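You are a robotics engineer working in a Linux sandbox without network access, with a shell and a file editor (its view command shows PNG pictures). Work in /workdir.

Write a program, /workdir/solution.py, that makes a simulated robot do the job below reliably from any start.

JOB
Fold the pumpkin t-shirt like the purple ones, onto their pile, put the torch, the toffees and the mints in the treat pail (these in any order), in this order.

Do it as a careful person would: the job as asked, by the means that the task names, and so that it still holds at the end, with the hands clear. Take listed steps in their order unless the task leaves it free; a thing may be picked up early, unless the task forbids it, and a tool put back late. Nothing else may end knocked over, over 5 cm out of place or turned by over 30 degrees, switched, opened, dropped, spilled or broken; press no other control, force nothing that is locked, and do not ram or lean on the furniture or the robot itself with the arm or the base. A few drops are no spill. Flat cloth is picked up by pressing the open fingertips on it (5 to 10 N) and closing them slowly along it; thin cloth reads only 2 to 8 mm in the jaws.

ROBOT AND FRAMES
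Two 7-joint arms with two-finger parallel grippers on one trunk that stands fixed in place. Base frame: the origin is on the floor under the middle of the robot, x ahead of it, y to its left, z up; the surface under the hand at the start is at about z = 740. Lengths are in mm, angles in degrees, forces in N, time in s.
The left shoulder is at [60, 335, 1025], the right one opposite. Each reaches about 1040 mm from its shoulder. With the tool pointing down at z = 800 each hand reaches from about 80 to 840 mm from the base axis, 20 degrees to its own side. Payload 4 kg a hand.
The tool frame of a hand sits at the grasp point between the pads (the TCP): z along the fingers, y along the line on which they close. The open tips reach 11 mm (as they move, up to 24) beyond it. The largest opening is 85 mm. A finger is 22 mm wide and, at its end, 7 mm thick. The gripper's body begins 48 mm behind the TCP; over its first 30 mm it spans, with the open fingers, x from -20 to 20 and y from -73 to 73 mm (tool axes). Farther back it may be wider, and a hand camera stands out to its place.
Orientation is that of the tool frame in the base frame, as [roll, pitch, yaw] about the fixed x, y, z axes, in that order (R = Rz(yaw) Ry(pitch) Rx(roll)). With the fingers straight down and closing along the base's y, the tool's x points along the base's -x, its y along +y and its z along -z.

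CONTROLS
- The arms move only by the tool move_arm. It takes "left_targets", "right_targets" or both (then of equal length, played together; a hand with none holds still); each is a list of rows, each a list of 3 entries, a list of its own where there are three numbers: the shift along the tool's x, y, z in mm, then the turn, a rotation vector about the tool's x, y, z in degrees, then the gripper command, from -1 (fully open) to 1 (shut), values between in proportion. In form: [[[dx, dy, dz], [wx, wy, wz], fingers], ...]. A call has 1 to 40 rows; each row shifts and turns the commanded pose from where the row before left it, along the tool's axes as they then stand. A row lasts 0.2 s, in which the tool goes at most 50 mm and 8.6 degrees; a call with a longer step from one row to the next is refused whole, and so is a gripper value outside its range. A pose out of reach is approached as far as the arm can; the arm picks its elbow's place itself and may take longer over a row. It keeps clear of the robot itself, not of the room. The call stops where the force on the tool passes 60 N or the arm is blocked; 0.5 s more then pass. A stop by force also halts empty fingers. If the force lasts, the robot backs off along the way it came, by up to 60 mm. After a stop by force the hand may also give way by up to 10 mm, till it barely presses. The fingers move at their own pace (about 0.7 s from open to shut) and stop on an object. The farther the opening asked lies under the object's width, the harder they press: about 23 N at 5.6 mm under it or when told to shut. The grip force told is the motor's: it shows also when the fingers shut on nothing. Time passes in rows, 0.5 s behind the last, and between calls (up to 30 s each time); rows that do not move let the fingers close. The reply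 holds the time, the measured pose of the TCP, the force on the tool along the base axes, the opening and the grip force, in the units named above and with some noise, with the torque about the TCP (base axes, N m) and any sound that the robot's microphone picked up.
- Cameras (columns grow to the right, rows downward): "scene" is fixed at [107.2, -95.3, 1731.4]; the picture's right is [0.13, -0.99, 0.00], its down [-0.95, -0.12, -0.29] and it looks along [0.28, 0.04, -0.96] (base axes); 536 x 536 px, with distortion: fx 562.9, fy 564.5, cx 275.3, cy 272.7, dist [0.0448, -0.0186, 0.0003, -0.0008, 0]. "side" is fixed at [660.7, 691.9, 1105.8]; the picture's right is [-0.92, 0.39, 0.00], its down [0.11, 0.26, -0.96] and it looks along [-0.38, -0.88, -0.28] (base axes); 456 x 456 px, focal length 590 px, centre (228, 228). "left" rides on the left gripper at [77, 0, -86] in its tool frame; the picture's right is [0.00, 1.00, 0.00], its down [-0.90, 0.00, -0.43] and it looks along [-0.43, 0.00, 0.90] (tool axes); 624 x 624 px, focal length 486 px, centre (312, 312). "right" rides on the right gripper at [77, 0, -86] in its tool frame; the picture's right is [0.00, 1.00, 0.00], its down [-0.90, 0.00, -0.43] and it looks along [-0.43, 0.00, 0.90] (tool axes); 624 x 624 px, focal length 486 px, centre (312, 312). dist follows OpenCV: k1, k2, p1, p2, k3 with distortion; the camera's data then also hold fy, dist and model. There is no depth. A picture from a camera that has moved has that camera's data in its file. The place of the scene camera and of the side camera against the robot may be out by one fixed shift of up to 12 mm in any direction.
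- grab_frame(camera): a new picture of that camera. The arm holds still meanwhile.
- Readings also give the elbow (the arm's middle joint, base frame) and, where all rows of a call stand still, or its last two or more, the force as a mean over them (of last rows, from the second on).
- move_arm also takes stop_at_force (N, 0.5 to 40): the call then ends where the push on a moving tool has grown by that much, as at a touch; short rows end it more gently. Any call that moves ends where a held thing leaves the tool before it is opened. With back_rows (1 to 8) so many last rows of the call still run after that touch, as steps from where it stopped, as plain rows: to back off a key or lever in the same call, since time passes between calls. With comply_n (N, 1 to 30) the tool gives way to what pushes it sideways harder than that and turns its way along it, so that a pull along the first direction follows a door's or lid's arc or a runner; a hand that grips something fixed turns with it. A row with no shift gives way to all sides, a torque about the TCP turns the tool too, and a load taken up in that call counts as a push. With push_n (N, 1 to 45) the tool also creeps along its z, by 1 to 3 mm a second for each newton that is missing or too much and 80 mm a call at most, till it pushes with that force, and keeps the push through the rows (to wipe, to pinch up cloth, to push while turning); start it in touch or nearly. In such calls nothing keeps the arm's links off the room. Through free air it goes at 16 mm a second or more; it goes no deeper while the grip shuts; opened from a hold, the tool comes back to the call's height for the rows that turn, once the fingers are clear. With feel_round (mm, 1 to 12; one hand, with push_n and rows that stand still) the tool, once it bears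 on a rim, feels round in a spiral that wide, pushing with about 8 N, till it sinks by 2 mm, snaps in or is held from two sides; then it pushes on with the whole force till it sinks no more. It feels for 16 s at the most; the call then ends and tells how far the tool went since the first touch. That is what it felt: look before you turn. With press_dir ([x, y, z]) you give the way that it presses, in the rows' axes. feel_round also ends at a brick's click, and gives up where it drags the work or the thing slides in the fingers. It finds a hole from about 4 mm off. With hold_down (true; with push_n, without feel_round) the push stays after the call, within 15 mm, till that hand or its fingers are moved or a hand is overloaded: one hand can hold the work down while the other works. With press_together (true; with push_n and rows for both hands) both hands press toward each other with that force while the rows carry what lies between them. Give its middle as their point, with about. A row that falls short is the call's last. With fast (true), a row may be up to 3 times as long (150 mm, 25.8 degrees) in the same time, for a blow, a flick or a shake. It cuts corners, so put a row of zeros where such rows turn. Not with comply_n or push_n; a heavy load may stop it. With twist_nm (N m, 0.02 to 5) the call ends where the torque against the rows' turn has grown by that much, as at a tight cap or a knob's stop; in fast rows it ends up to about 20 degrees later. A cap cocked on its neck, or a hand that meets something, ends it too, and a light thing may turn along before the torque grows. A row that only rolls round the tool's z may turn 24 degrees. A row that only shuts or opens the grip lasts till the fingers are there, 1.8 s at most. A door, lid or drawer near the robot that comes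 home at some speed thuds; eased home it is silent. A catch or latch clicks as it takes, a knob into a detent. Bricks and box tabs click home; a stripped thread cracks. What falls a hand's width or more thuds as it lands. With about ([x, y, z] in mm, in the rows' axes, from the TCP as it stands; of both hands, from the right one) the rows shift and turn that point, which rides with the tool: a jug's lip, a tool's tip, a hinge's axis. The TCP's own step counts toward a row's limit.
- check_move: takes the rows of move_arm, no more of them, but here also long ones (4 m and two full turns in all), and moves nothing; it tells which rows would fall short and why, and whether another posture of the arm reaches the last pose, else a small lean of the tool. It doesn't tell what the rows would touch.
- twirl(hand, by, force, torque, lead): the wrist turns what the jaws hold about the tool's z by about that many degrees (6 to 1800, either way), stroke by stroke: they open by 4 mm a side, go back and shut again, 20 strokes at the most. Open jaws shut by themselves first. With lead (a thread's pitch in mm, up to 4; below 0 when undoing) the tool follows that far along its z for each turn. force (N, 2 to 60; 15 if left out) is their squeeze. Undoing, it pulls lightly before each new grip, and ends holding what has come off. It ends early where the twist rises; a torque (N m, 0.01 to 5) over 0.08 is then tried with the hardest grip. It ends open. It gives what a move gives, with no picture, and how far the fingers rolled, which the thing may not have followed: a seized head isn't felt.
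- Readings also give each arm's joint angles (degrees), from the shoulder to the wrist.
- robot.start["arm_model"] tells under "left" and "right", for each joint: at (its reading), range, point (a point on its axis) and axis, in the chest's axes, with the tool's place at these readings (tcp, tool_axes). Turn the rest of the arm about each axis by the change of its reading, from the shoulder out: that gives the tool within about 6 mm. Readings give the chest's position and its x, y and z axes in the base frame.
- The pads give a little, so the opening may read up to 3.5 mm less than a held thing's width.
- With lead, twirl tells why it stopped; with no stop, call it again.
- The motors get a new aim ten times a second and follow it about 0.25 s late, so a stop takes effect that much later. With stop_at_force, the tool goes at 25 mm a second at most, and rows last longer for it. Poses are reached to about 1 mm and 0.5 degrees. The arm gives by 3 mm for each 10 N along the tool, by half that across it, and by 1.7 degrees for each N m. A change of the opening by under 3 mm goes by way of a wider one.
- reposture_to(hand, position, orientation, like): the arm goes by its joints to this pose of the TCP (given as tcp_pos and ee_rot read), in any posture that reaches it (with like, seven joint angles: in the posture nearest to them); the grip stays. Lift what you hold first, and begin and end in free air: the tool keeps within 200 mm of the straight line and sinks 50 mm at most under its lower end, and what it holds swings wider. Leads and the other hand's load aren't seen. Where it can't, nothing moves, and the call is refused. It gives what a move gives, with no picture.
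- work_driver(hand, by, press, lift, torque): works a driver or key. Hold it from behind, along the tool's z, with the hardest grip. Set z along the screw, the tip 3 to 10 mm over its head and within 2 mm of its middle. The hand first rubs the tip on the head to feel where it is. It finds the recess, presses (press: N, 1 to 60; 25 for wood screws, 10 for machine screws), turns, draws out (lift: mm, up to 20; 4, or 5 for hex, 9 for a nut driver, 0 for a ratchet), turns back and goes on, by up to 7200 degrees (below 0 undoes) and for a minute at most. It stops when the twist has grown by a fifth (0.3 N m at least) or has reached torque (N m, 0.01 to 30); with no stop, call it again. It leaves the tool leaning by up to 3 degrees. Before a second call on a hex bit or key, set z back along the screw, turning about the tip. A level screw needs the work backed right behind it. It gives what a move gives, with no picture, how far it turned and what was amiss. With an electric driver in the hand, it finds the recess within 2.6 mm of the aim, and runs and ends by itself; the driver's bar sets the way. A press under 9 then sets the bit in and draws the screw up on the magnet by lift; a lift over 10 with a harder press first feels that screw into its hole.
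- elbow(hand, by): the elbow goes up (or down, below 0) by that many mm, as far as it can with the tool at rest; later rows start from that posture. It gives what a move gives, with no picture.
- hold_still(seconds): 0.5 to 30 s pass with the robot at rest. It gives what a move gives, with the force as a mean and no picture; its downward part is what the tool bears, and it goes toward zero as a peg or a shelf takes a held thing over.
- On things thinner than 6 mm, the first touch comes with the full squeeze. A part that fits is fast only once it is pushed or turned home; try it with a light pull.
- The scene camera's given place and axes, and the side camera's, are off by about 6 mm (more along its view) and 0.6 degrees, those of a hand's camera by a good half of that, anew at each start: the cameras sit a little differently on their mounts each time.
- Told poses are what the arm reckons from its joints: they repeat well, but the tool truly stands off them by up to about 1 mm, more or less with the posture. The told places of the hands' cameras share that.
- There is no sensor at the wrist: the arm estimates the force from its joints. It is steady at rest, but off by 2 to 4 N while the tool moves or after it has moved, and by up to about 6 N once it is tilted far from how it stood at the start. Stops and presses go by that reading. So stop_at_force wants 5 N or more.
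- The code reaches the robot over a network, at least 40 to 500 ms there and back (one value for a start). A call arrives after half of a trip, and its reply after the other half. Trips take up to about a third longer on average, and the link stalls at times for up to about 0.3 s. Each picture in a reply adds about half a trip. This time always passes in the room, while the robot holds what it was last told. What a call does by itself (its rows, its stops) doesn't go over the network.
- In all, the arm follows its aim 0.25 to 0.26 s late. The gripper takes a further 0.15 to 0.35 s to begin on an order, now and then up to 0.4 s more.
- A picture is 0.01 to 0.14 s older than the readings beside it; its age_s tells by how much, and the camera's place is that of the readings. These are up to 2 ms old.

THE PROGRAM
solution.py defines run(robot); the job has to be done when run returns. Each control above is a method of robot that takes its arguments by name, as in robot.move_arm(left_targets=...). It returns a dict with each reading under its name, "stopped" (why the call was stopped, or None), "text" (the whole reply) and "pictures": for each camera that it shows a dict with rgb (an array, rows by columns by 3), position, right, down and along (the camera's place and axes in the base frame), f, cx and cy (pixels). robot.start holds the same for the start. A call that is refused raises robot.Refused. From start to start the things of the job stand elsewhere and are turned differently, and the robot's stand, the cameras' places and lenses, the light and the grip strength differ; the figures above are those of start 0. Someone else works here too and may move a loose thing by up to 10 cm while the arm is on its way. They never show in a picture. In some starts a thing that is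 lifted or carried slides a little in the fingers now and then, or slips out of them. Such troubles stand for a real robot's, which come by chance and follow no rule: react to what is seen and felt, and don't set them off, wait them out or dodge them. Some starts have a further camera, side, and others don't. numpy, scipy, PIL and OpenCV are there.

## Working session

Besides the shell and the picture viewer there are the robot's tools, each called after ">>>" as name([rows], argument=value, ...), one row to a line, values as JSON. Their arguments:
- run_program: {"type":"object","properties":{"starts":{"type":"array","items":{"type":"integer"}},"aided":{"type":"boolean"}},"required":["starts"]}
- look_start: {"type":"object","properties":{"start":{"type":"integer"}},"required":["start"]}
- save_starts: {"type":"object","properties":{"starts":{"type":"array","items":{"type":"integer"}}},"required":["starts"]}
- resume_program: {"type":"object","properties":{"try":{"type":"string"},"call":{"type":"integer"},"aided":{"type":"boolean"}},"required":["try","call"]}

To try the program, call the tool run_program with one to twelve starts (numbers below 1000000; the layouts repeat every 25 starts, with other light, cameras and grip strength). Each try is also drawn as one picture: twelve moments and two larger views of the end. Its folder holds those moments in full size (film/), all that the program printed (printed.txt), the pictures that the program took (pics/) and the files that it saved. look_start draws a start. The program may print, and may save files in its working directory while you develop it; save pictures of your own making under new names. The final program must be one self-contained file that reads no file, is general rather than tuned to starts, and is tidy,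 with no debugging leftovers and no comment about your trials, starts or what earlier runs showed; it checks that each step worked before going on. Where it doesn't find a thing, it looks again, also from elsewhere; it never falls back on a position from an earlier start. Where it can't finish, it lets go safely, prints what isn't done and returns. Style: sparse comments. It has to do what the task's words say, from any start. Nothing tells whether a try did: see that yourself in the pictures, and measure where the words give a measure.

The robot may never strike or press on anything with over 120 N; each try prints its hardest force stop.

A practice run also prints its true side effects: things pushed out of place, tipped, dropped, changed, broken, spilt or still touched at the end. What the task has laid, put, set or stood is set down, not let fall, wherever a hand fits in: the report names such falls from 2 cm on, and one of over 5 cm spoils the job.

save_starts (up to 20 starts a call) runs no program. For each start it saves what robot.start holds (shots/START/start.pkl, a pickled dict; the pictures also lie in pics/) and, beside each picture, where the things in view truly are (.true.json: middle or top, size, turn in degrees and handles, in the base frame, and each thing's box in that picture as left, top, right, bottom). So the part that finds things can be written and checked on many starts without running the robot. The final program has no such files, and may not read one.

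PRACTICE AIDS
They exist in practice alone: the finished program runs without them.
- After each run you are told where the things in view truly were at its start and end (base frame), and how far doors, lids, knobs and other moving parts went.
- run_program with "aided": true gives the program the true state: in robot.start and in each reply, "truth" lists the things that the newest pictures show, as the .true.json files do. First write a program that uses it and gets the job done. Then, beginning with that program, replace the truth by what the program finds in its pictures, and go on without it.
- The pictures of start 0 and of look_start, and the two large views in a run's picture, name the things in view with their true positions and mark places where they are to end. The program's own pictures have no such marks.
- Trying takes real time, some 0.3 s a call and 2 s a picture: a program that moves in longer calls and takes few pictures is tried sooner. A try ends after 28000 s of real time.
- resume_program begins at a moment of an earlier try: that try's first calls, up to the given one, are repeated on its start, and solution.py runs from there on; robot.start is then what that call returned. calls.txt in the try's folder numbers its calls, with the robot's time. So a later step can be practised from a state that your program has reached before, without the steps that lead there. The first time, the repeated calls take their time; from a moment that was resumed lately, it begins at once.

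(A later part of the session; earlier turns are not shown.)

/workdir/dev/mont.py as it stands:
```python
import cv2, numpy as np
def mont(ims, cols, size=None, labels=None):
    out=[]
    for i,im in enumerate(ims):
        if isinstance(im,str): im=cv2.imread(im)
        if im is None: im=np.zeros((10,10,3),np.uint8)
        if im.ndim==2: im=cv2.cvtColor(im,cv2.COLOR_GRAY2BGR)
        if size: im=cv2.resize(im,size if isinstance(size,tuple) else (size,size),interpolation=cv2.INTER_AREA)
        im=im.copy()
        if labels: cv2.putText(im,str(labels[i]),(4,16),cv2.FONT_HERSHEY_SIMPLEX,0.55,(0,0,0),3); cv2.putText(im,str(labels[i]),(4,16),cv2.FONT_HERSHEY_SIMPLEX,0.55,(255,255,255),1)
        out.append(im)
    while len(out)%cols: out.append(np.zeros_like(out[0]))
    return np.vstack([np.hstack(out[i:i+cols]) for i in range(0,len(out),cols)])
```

View /workdir/viz/m.png

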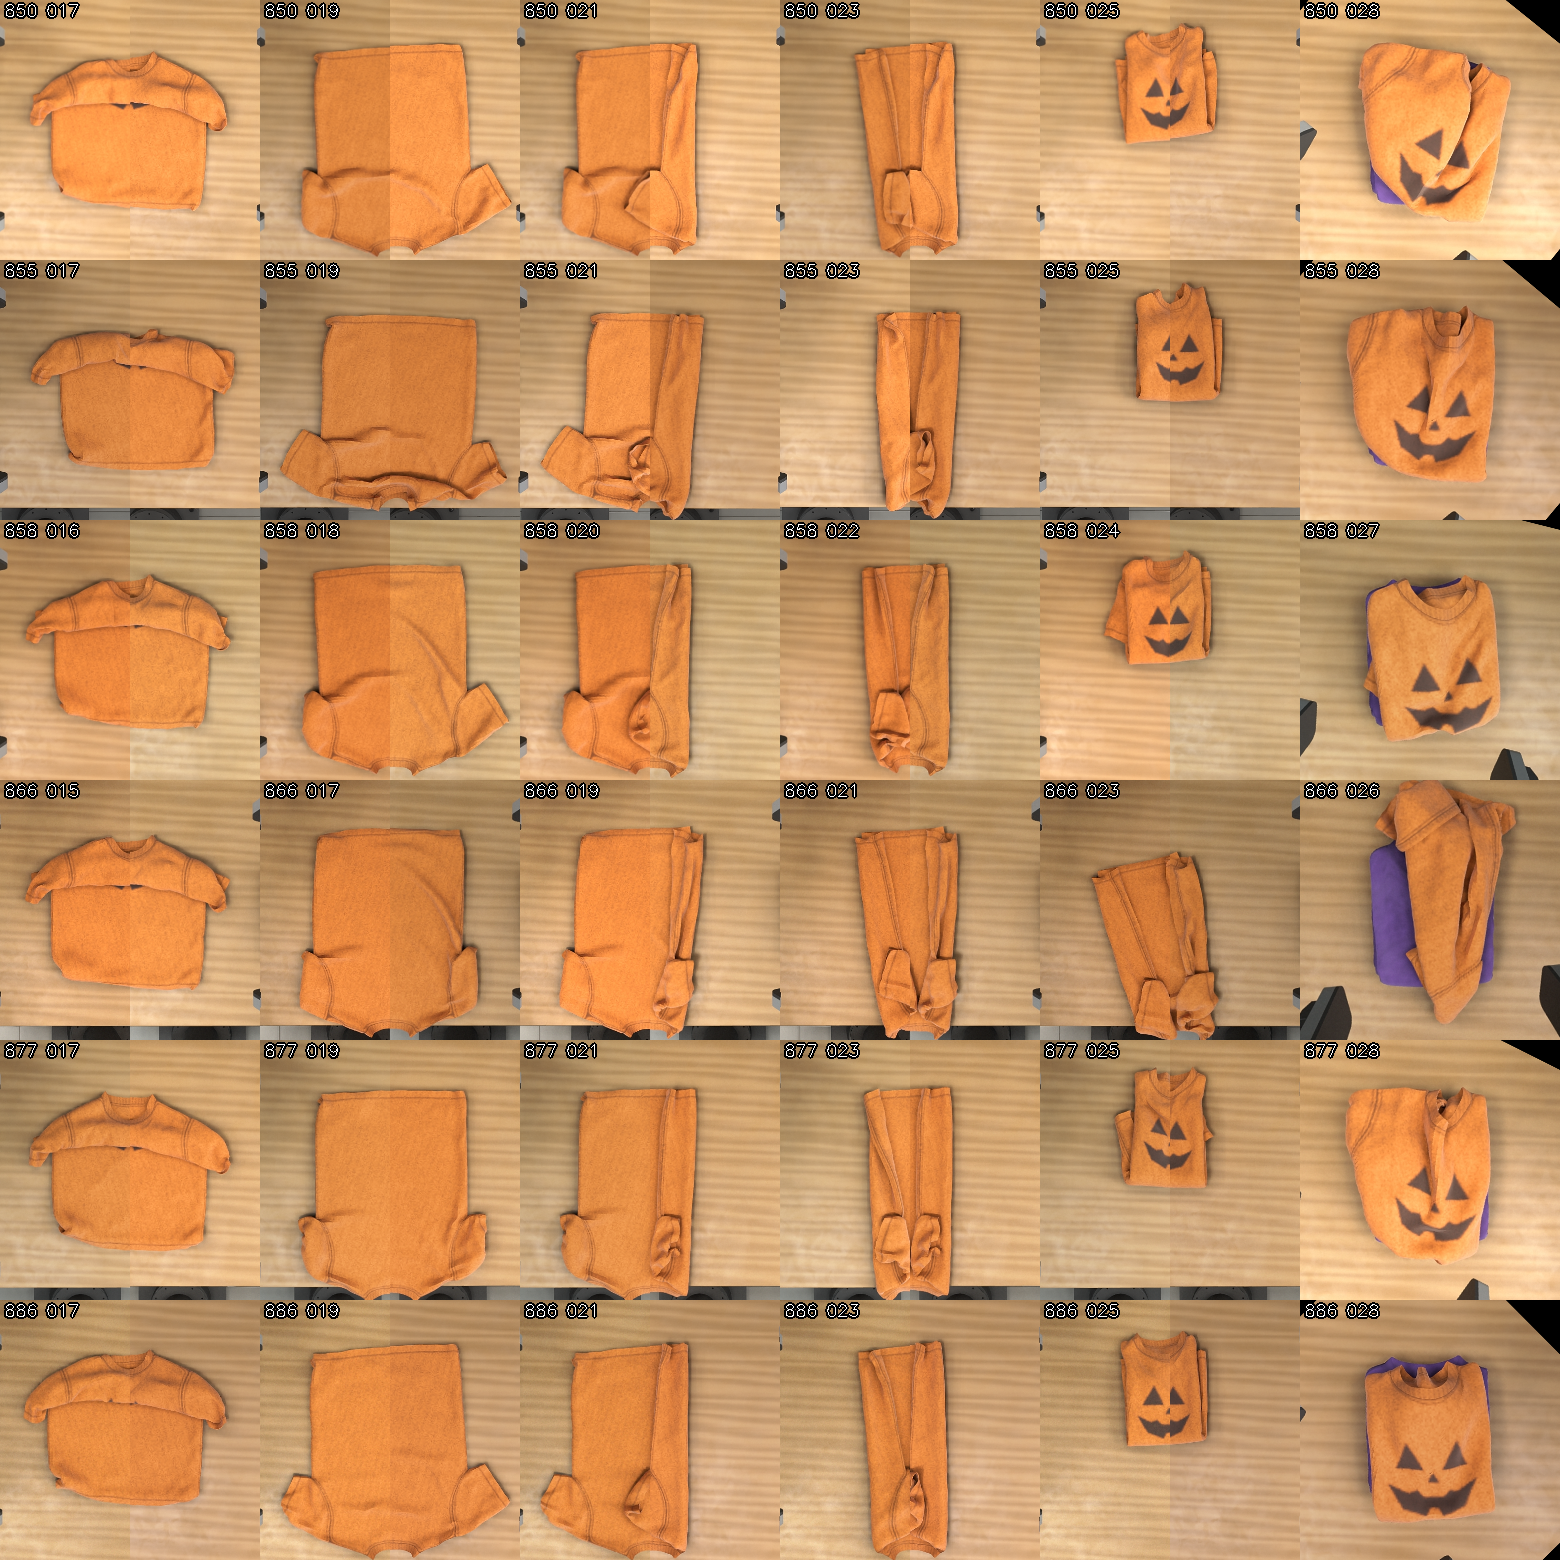

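```bash
cd /workdir; python3 dev/cl.py 018 250 "(896,898,903,906,912,920)"; cp viz/m.png viz/a.png; python3 dev/cl.py 018 520 "(858,886)" "(1,2,3)"; grep -h "fold_half\|release<fold_half" runs/018_start866/log.txt | cut -c1-330; grep -h "unfurl\|<lay\|] lay" runs/018_start920/log.txt | grep -v " pic "| cut -c1-300
```

```text
#97 [218.5 1038s] travel<pinch<fold_half l:[359,147,909] y-99 l[-4,-26] F[0.0,1.4,1.5] g35.6 j[-48,46,-87,120,30,48,48] r:[366,28,910] y101 l[-5,27] F[2.4,0.7,-0.3] g35.2 j[-15,51,-82,108,44,47,20] 
#98 [221.7 1070s] pinch<fold_half l:[359,148,743] y-99 l[-5,-27] F[-0.8,0.1,1.0] g0.0 j[-31,56,-54,128,52,19,41] r:[368,30,748] y101 l[-5,27] F[1.9,1.1,8.6] g2.8 j[-5,60,-58,116,67,24,9] 
#99 [223.7 1109s] open<pinch<fold_half l:[359,148,744] y-99 l[-4,-27] F[-2.8,-1.4,4.6] g35.6 j[-31,56,-54,128,52,19,41] 
#100 [226.2 1159s] pinch<fold_half l:[357,147,742] y-99 l[-5,-27] F[-3.2,-0.3,5.5] g0.0 j[-31,56,-53,129,52,18,41] 
#101 [228.7 1199s] open<pinch<fold_half l:[357,147,743] y-100 l[-5,-27] F[-1.7,1.5,4.1] g45.3 j[-31,56,-54,129,52,19,42] 
#102 [231.8 1257s] pinch<fold_half SHORT l:[356,148,741] y-99 l[-4,-26] F[-2.6,-0.4,3.0] g0.0 j[-30,55,-52,129,52,18,41] !! stopped in row 6 (left hand): the held thing left the tool; the commanded pose is now the measured one STOP stopped in row 6 (left hand): the held thing left the tool; the commanded pose is now the measured
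#103 [233.9 1288s] open<pinch<fold_half l:[357,148,742] y-100 l[-4,-27] F[-2.3,-0.2,3.1] g54.1 j[-30,55,-53,129,52,18,41] 
#105 [243.2 1403s] release<pinch<fold_half l:[356,148,821] y-100 l[-4,-27] F[-1.4,-2.4,0.8] g35.2 j[-40,50,-71,127,40,32,46] r:[366,29,828] y101 l[-5,27] F[0.2,1.4,-0.9] g35.6 j[-10,56,-71,114,54,35,16] 
#25 [58.0 83s] settle<travel<look_at<unfurl r:[426,-124,1038] y30 l[22,13] F[1.7,-0.2,0.8] g85.2 j[5,-2,-23,112,-2,45,3] 
#26 [58.9 85s] travel<look_at<unfurl r:[426,-124,1038] y30 l[22,13] F[0.8,0.0,0.8] g85.2 j[4,-2,-23,112,-3,44,4] 
#28 [62.6 91s] settle<travel<pinch<unfurl r:[560,-199,910] y-3 l[0,0] F[-0.7,2.1,0.8] g85.2 j[-11,42,-47,80,31,71,-42] 
#29 [64.2 92s] travel<pinch<unfurl r:[560,-199,910] y-3 l[0,0] F[-0.1,2.1,1.0] g40.4 j[-11,42,-47,80,31,71,-42] 
#30 [68.9 98s] travel<pinch<unfurl l:[440,-18,909] y-48 l[13,-15] F[1.1,-0.8,-1.1] g40.4 j[11,28,-43,105,31,37,-21] 
#31 [72.0 133s] pinch<unfurl l:[440,-21,746] y-48 l[13,-15] F[-0.7,-3.0,7.5] g4.8 j[32,41,-12,115,52,6,-43] r:[560,-196,742] y-3 l[0,0] F[-0.4,1.2,7.3] g2.0 j[-7,54,-39,90,41,50,-50] 
#32 [79.2 248s] unfurl l:[589,142,750] y0 l[10,0] F[0.9,-1.5,-0.9] g4.4 j[7,49,-24,92,38,38,-52] r:[589,-249,750] y-0 l[10,0] F[0.5,1.3,0.8] g2.0 j[-13,50,-37,99,52,38,-52] 
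#33 [80.9 276s] open<release<unfurl l:[590,142,749] y0 l[10,0] F[1.2,-1.5,-2.2] g30.4 j[7,49,-24,93,38,37,-52] r:[589,-249,750] y-0 l[10,0] F[0.0,0.7,0.4] g30.0 j[-13,50,-37,99,52,38,-52] 
#34 [82.2 292s] release<unfurl l:[589,142,830] y0 l[10,0] F[-0.9,0.0,-2.6] g30.4 j[4,42,-29,89,32,47,-46] r:[590,-249,831] y-0 l[10,0] F[0.2,1.3,-0.6] g30.0 j[-17,44,-44,95,44,48,-45] 
SHIRT unfurled area 93715 printed 0
#39 [90.0 305s] travel<pinch<lay l:[661,83,909] y-75 l[6,-24] F[0.3,-2.0,-2.7] g35.2 j[-14,56,-59,68,30,59,41] r:[675,-169,910] y75 l[6,24] F[-0.5,-0.1,0.6] g35.6 j[-25,63,-74,67,42,68,42] 
#40 [93.8 358s] pinch<lay l:[664,82,749] y-75 l[7,-24] F[-0.3,-2.8,11.5] g4.0 j[-13,68,-52,76,37,42,40] r:[675,-167,747] y75 l[6,24] F[-1.8,1.1,10.1] g2.4 j[-25,75,-66,75,51,51,41] 
#41 [96.6 412s] lay l:[780,73,1158] y-80 l[40,-20] F[1.7,-0.3,-0.4] g3.6 j[-6,40,-55,56,41,54,41] r:[780,-180,1159] y80 l[40,20] F[-0.8,4.1,1.2] g2.4 j[-25,45,-76,60,51,58,44] 
#42 [100.7 470s] lay l:[355,73,753] y-80 l[0,-20] F[0.1,-1.8,1.0] g3.6 j[0,42,-36,128,42,8,12] r:[355,-181,752] y80 l[0,20] F[-1.3,1.3,0.8] g2.4 j[-30,49,-53,133,65,19,7] 
#43 [103.2 500s] open<release<lay l:[355,73,751] y-80 l[0,-20] F[-0.2,-0.4,-0.6] g30.4 j[-1,42,-37,128,42,9,12] r:[355,-181,752] y80 l[0,20] F[-0.3,0.9,0.4] g30.4 j[-30,49,-53,133,65,19,7] 
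#44 [104.5 514s] release<lay l:[354,73,832] y-80 l[0,-20] F[-0.4,0.5,-2.8] g30.4 j[-15,37,-59,124,34,26,16] r:[354,-180,832] y80 l[0,20] F[-1.8,0.0,0.6] g30.4 j[-43,45,-75,130,46,36,19] 
```

View /workdir/viz/a.png

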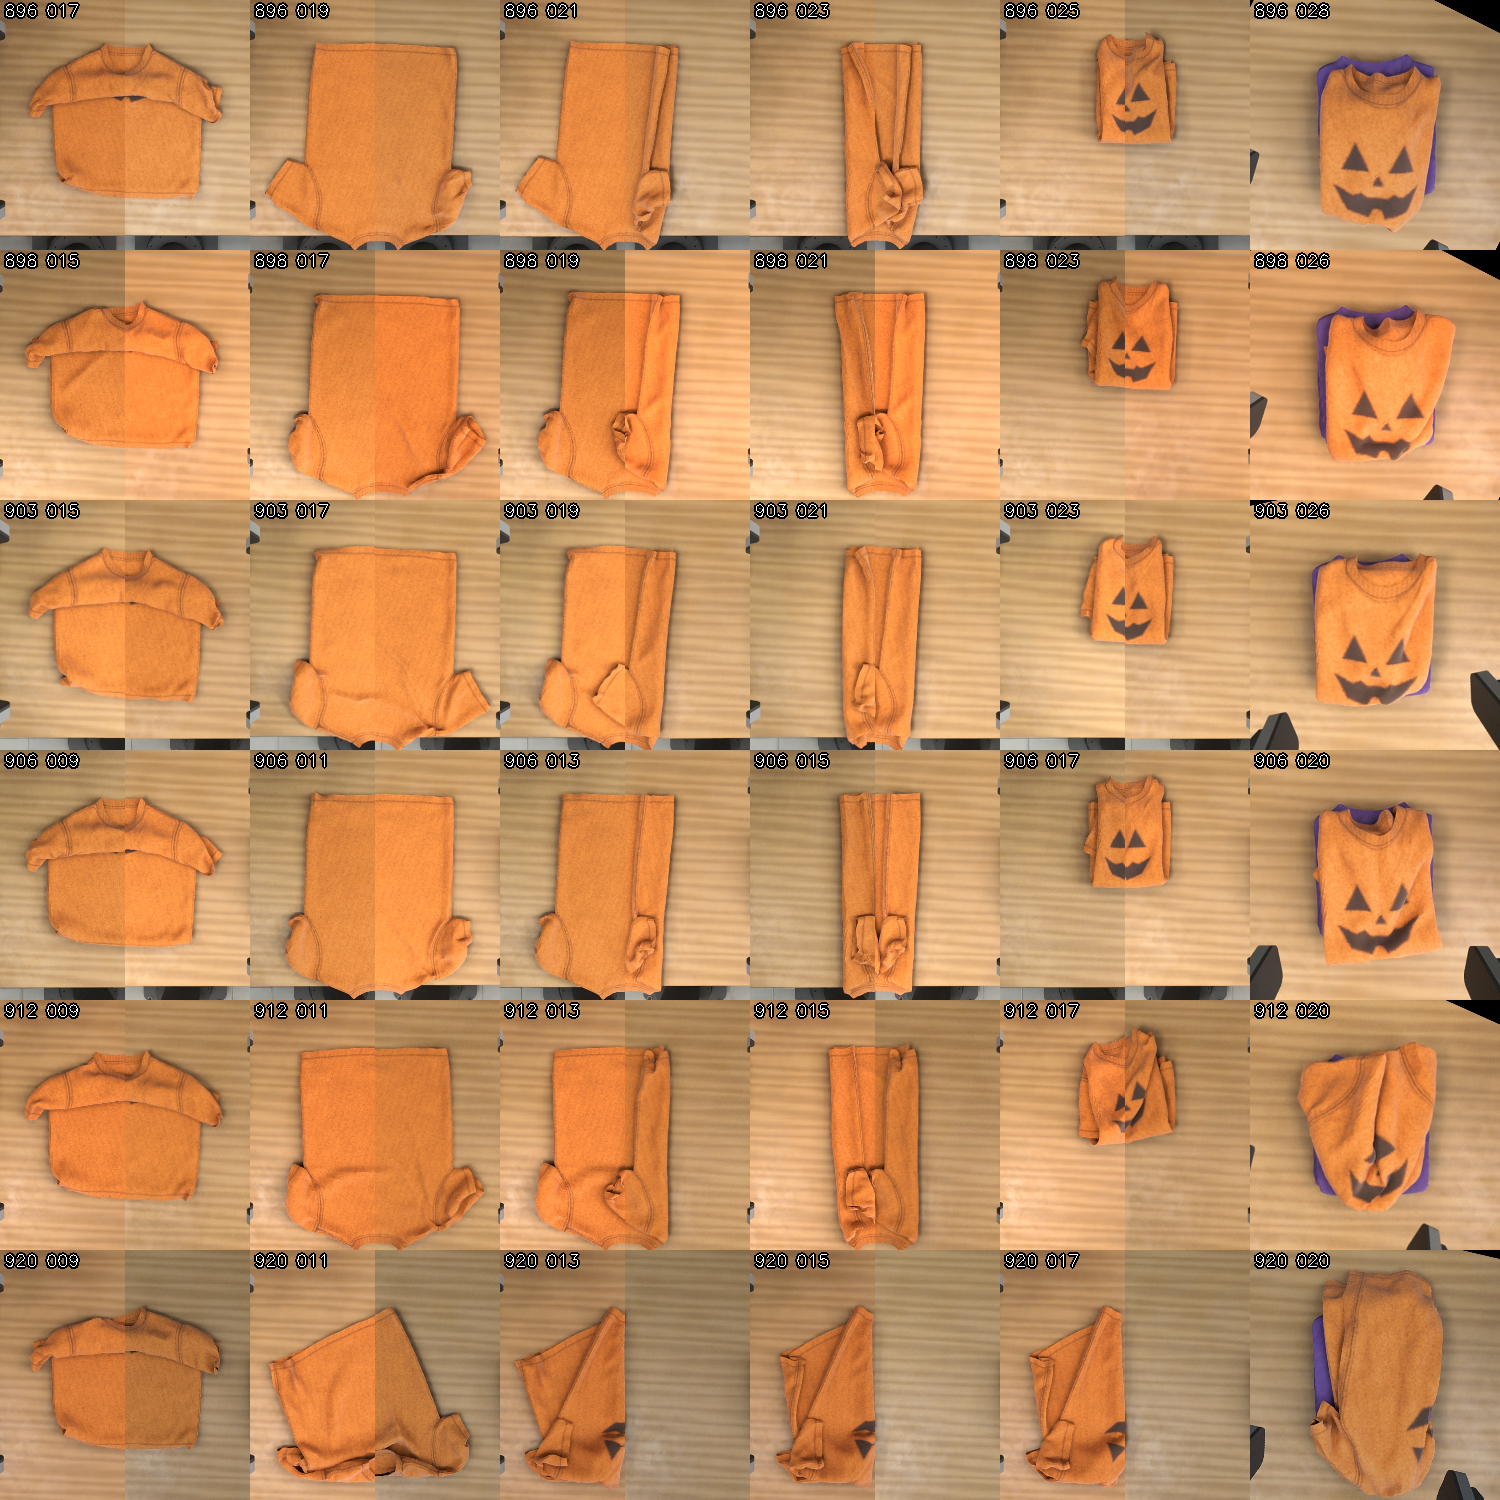

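View /workdir/viz/m.png

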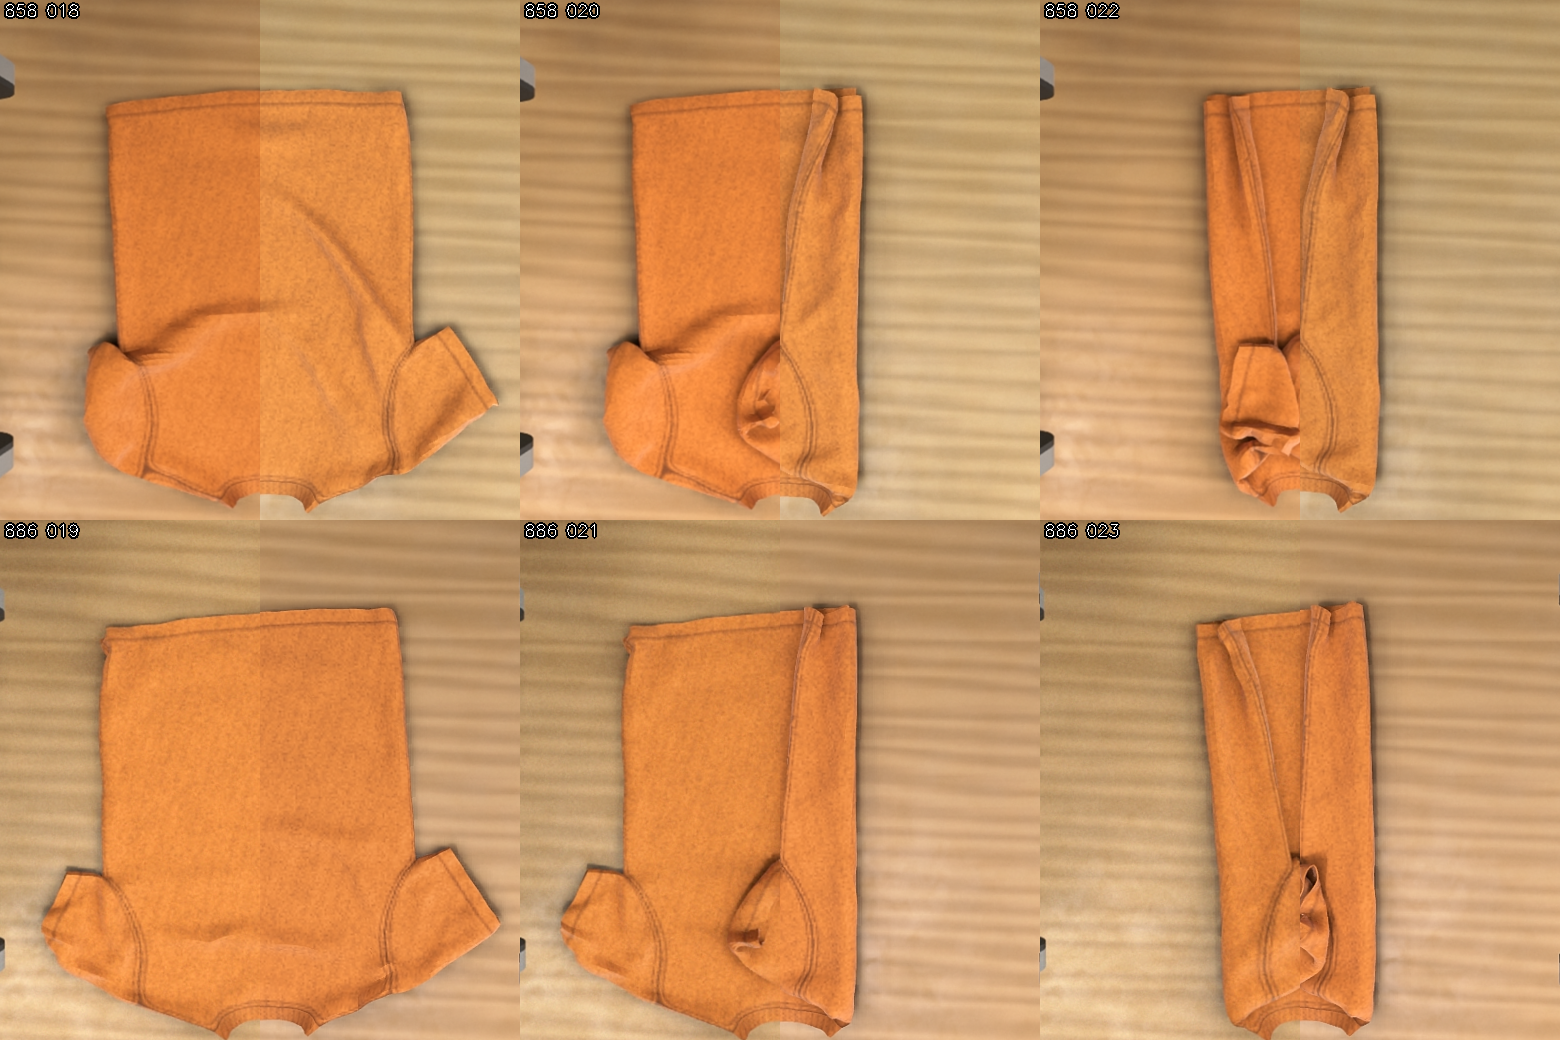

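```bash
cd /workdir/dev; ls -la; cat mk.sh; cat p0_head.py; cat p1_motion.py
```

```text
total 228
drwxr-xr-x 2 agent agent  4096 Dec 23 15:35 .
drwxr-xr-x 9 agent agent  4096 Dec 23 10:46 ..
-rw-r--r-- 1 agent agent  1988 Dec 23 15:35 cl.py
-rw-r--r-- 1 agent agent  2847 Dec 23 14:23 dbg.py
-rw-r--r-- 1 agent agent   451 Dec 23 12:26 dry.py
-rw-r--r-- 1 agent agent   581 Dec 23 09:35 e1.py
-rw-r--r-- 1 agent agent  1106 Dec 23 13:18 e10.py
-rw-r--r-- 1 agent agent  1199 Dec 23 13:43 e11.py
-rw-r--r-- 1 agent agent   441 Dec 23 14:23 e12.py
-rw-r--r-- 1 agent agent  1582 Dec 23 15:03 e13.py
-rw-r--r-- 1 agent agent   587 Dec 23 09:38 e2.py
-rw-r--r-- 1 agent agent  1853 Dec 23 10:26 e3.py
-rw-r--r-- 1 agent agent   656 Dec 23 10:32 e4.py
-rw-r--r-- 1 agent agent  2487 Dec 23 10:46 e5.py
-rw-r--r-- 1 agent agent  1023 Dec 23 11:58 e6.py
-rw-r--r-- 1 agent agent   575 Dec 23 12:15 e7.py
-rw-r--r-- 1 agent agent   741 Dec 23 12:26 e8.py
-rw-r--r-- 1 agent agent   745 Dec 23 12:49 e9.py
-rw-r--r-- 1 agent agent 10152 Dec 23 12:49 ecommon.py
-rw-r--r-- 1 agent agent   897 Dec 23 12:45 glog.py
-rw-r--r-- 1 agent agent  4702 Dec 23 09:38 lib0.py
-rw-r--r-- 1 agent agent   191 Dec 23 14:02 mk.sh
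-rw-r--r-- 1 agent agent   756 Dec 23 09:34 mont.py
-rw-r--r-- 1 agent agent  7124 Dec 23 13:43 old_p1.py
-rw-r--r-- 1 agent agent   756 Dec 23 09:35 ortho.py
-rw-r--r-- 1 agent agent   293 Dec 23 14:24 p0_head.py
-rw-r--r-- 1 agent agent 10524 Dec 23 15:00 p1_motion.py
-rw-r--r-- 1 agent agent 10689 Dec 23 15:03 p2_vision.py
-rw-r--r-- 1 agent agent 21762 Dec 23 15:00 p3_room.py
-rw-r--r-- 1 agent agent 11956 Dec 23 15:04 p4_shirt.py
-rw-r--r-- 1 agent agent  1034 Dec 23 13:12 rows.py
-rw-r--r-- 1 agent agent  1012 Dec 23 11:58 sheet.py
-rw-r--r-- 1 agent agent  2253 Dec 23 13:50 t_cal.py
-rw-r--r-- 1 agent agent  1422 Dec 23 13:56 t_col.py
-rw-r--r-- 1 agent agent  2065 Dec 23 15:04 t_dry.py
-rw-r--r-- 1 agent agent  1746 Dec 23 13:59 t_find.py
-rw-r--r-- 1 agent agent  2941 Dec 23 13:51 t_fit.py
-rw-r--r-- 1 agent agent  1831 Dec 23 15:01 t_heap.py
-rw-r--r-- 1 agent agent  2766 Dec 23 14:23 t_plan.py
-rw-r--r-- 1 agent agent   932 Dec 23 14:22 t_rim.py
-rw-r--r-- 1 agent agent  1123 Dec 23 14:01 t_sh.py
-rw-r--r-- 1 agent agent  1586 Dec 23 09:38 view.py
cd /workdir; cat dev/p0_head.py dev/p1_motion.py dev/p2_vision.py dev/p3_room.py $(ls dev/p4_shirt.py 2>/dev/null) dev/dbg.py dev/$1.py > solution.py; python3 -m py_compile solution.py; date
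"""Folds the pumpkin t-shirt onto the pile of purple ones, then puts the treats in the pail."""
import heapq
import itertools
import math
from collections import namedtuple

import cv2
import numpy as np
from scipy import ndimage, optimize
from scipy.spatial.transform import Rotation as Rot

# ---------------------------------------------------------------- geometry

TABLE = 740.0
UP = np.array([0.0, 0.0, 1.0])


class Failed(Exception):
    pass


def vec(*parts):
    return np.hstack(parts).astype(float)


def unit(degrees):
    return np.array([math.cos(math.radians(degrees)), math.sin(math.radians(degrees))])


def heading(v):
    return math.degrees(math.atan2(v[1], v[0]))


def wrap(angle, period=360.0):
    return (angle + period / 2) % period - period / 2


def norm(v):
    return float(np.linalg.norm(v))


def furthest(points, angle):
    if not len(points):
        raise Failed("the shirt does not lie as expected")
    return points[np.argmax(points @ unit(angle))]


def off_segment(point, a, b):
    t = np.clip((point - a) @ (b - a) / max((b - a) @ (b - a), 1e-9), 0, 1)
    return norm(a + t * (b - a) - point)


class Frame(namedtuple("Frame", "origin angle")):
    def axes(self):
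        return np.array([unit(self.angle), unit(self.angle + 90)])

    def local(self, points):
        return (np.asarray(points, float) - self.origin) @ self.axes().T

    def world(self, *point):
        return self.origin + vec(*point) @ self.axes()


# ---------------------------------------------------------------- arms

HANDS = ("left", "right")
SIDE = {"left": 1, "right": -1}
SHOULDER = {"left": np.array([60.0, 335.0, 1025.0]), "right": np.array([60.0, -335.0, 1025.0])}
UPPER_ARM, FOREARM, WRIST, TIP = 421.0, 314.0, 310.0, 24.0
CAMERA, CAMERA_TILT = np.array([77.0, 0.0, -86.0]), 25.5
OPEN = 85.0


def tip_reach(gap):
    """How far the fingertips stand beyond the TCP at this opening."""
    return math.sqrt(56.7 ** 2 - (gap / 2 - 5.5) ** 2) - 32.0


class Pose(namedtuple("Pose", "tip yaw lean gap")):
    """Place of the shut fingertips, heading of the camera side, lean of the fingers, opening."""

    def rot(self):
        tilt = Rot.from_rotvec([self.lean[1], -self.lean[0], 0.0], degrees=True)
        return tilt * Rot.from_euler("xz", [180.0, self.yaw], degrees=True)

    def axis(self):
        c, s = unit(norm(self.lean))
        return vec(s * unit(heading(self.lean)), -c)

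    def tcp(self):
        return self.tip - TIP * self.axis()

    def but(self, **changes):
        return self._replace(**changes)

    def moved(self, *shift):
        return self._replace(tip=self.tip + vec(*shift))

    def opened(self, gap):
        """The same place for the fingertips at another opening."""
        return self._replace(tip=self.tip + (TIP - tip_reach(gap)) * self.axis(), gap=gap)

    def toward(self, other, t):
        return Pose(*(a + (b - a) * t for a, b in zip(self, other)))

    def distance(self, other):
        return norm(self.tip - other.tip) + abs(self.yaw - other.yaw) + norm(self.lean - other.lean)


def pose(tip, yaw=0.0, lean=(0.0, 0.0), gap=0.0):
    return Pose(vec(tip), float(yaw), vec(lean), float(gap))


def azimuth(hand, point):
    return heading(np.asarray(point)[:2] - SHOULDER[hand][:2])


def reaches(hand, p):
    """Whether the arm gets there with the elbow up and some room to its limits."""
    arm = p.tip - (TIP + WRIST) * p.axis() - SHOULDER[hand]
    d = norm(arm)
    if not 268.0 < d < 712.0 or abs(p.yaw - azimuth(hand, p.tip)) > 155.0:
        return False
    along = arm / d
    above = UP - along * along[2]
    a = (UPPER_ARM ** 2 - FOREARM ** 2 + d * d) / (2 * d)
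    elbow = along * a + above / norm(above) * math.sqrt(UPPER_ARM ** 2 - a * a)
    return (arm - elbow) @ p.axis() > FOREARM * math.cos(math.radians(107.0))


def within_reach(hand, p, way=None, most=76.0):
    """The pose, leant along the heading `way` as little as its reach demands."""
    way = unit(azimuth(hand, p.tip) if way is None else way)
    for extra in sorted(np.arange(-40.0, 76.0, 2.5), key=abs):
        leant = p.but(lean=p.lean + way * extra)
        if norm(leant.lean) <= most and reaches(hand, leant):
            return leant
    raise Failed(f"the {hand} hand cannot reach {np.round(p.tip)}")


def look_pose(hand, target, height, yaw=None, tilt=0.0, above=9.0):
    """Puts the camera `height` over the table with the target `above` degrees over the picture's middle."""
    ray = vec(math.sin(math.radians(above - CAMERA_TILT)), 0, math.cos(math.radians(above - CAMERA_TILT)))
    way = azimuth(hand, target)
    yaw = way if yaw is None else yaw
    for extra in sorted(np.arange(-30.0, 50.0, 2.0), key=abs):
        p = pose((0, 0, 0), yaw, unit(yaw) * (CAMERA_TILT + tilt) + unit(way) * extra, OPEN)
        sight = p.rot().apply(ray)
        camera = vec(target[:2], TABLE) + sight * height / sight[2]
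        p = p.but(tip=camera - p.tcp() - p.rot().apply(CAMERA))
        if reaches(hand, p):
            return p
    raise Failed(f"the {hand} hand cannot look at {np.round(target)}")


class Body:
    """The two arms, moved through absolute poses, and the cameras."""

    def __init__(self, robot):
        self.robot = robot
        self.state = robot.start
        self.tips = {hand: [] for hand in HANDS}
        self.aim = {}
        for hand in HANDS:
            yaw = azimuth(hand, self.state[hand + "_tcp_pos"]) - SIDE[hand] * self.state[hand + "_joint angles"][6]
            self.aim[hand] = self.measured(hand, pose((0, 0, 0), yaw, gap=min(self.gap(hand), OPEN)))

    def gap(self, hand):
        return self.state[hand + "_finger_gap"]

    def measured(self, hand, like):
        rot = Rot.from_euler("xyz", self.state[hand + "_ee_rot"], degrees=True)
        axis = rot.apply(UP)
        lean = unit(heading(axis)) * math.degrees(math.acos(np.clip(-axis[2], -1, 1)))
        upright = Rot.from_rotvec([-lean[1], lean[0], 0.0], degrees=True) * rot
        yaw = like.yaw + wrap(heading(upright.apply([1.0, 0.0, 0.0])) - like.yaw)
        return pose(vec(self.state[hand + "_tcp_pos"]) + TIP * axis, yaw, lean, like.gap)

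    def paths(self, legs, step):
        """Each leg maps hands to poses; "rows" gives its least duration."""
        now = {h: self.aim[h] for h in HANDS if any(h in leg for leg in legs)}
        paths = {h: [] for h in now}
        for leg in legs:
            rows = leg.get("rows", 1)
            for h, a in now.items():
                b = leg.get(h, a)
                turn = math.hypot(b.yaw - a.yaw, norm(b.lean - a.lean))
                turn = max(turn, math.degrees((a.rot().inv() * b.rot()).magnitude()))
                rows = max(rows, math.ceil(turn / 7.4), math.ceil(norm(b.tcp() - a.tcp()) / step))
            for h, a in now.items():
                now[h] = leg.get(h, a)
                paths[h] += [a.toward(now[h], k / rows) for k in range(1, rows + 1)]
        return paths

    def rows(self, hand, path):
        rows, a = [], self.aim[hand]
        for b in path:
            back = a.rot().inv()
            rows.append([back.apply(b.tcp() - a.tcp()).tolist(), (back * b.rot()).as_rotvec(degrees=True).tolist(),
                         float(np.clip(1 - 2 * b.gap / OPEN, -1, 1))])
            a = b
        return rows

    def move(self, *legs, step=46.0, **options):
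        """Returns whether the hands got to the end of their legs."""
        paths = self.paths(legs, step)
        for first in range(0, len(next(iter(paths.values()))), 40):
            part = {h: path[first:first + 40] for h, path in paths.items()}
            self.state = self.robot.move_arm(**{h + "_targets": self.rows(h, p) for h, p in part.items()}, **options)
            arrived = not self.state["stopped"]
            for h, path in part.items():
                actual = self.measured(h, path[-1])
                short = actual.distance(path[-1]) > 14.0
                if self.state["stopped"]:
                    actual = actual.but(gap=min(path, key=actual.distance).gap)
                exact = not (short or self.state["stopped"] or "out of reach" in self.state["text"])
                self.aim[h] = path[-1] if exact else actual
                arrived = arrived and not short
            if not arrived:
                return False
        return True

    def settle(self, hand, p):
        """Goes to the pose by the joints, with the elbow up and out."""
        turn = -SIDE[hand] * azimuth(hand, p.tip)
        like = [turn - 45.0, 45.0, -55.0, 85.0, 30.0, 70.0, -turn - SIDE[hand] * p.yaw - 10.0]
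        try:
            self.state = self.robot.reposture_to(hand=hand, position=p.tcp().tolist(), like=like,
                                                 orientation=p.rot().as_euler("xyz", degrees=True).tolist())
        except self.robot.Refused:
            return
        self.aim[hand] = self.measured(hand, p.but(gap=self.aim[hand].gap))

    def travel(self, goals):
        """Moves through free air; an arm that is badly bent or does not get there goes by its joints."""
        for hand, p in goals.items():
            q, now = self.state[hand + "_joint angles"], self.aim[hand]
            bent = q[1] < 4.0 or q[0] < -80.0 and now.distance(p) > 150 or q[2] > 0.0 or abs(q[4]) > 125.0
            if (bent or abs(now.yaw - p.yaw) > 185.0) and min(now.tip[2], p.tip[2]) > TABLE + 150:
                self.settle(hand, p)
        if not self.move(goals):
            for hand, p in goals.items():
                if self.aim[hand].distance(p) > 14.0:
                    self.rise([hand], TABLE + 230)
                    self.settle(hand, within_reach(hand, p.moved(0, 0, max(0.0, TABLE + 230 - p.tip[2]))))
                    if not self.move({hand: p}):
                        raise Failed(f"the {hand} hand does not get to {np.round(p.tip)}")

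    def rise(self, hands, z):
        low = {h: self.aim[h] for h in hands if self.aim[h].tip[2] < z - 2}
        if low:
            self.move({h: within_reach(h, p.but(tip=vec(p.tip[:2], z))) for h, p in low.items()})

    def open(self, hands, gap):
        """Opens the fingers on the spot; says whether they got there."""
        here = {h: self.aim[h].but(gap=gap) for h in hands}
        for _ in range(3):
            self.move(here, {**here, "rows": 2})
            if all(self.gap(h) > gap - 2.0 for h in hands):
                return True
        return False

    def picture(self, camera):
        pic = self.robot.grab_frame(camera=camera)["pictures"][camera]
        pic = {**pic, "hand": camera in HANDS}
        if camera not in HANDS:
            return pic
        if self.gap(camera) > OPEN - 1 and len(self.tips[camera]) < 7:
            self.tips[camera] += fingertips(pic)
        return remounted(pic, np.median(self.tips[camera], 0)) if self.tips[camera] else pic
```

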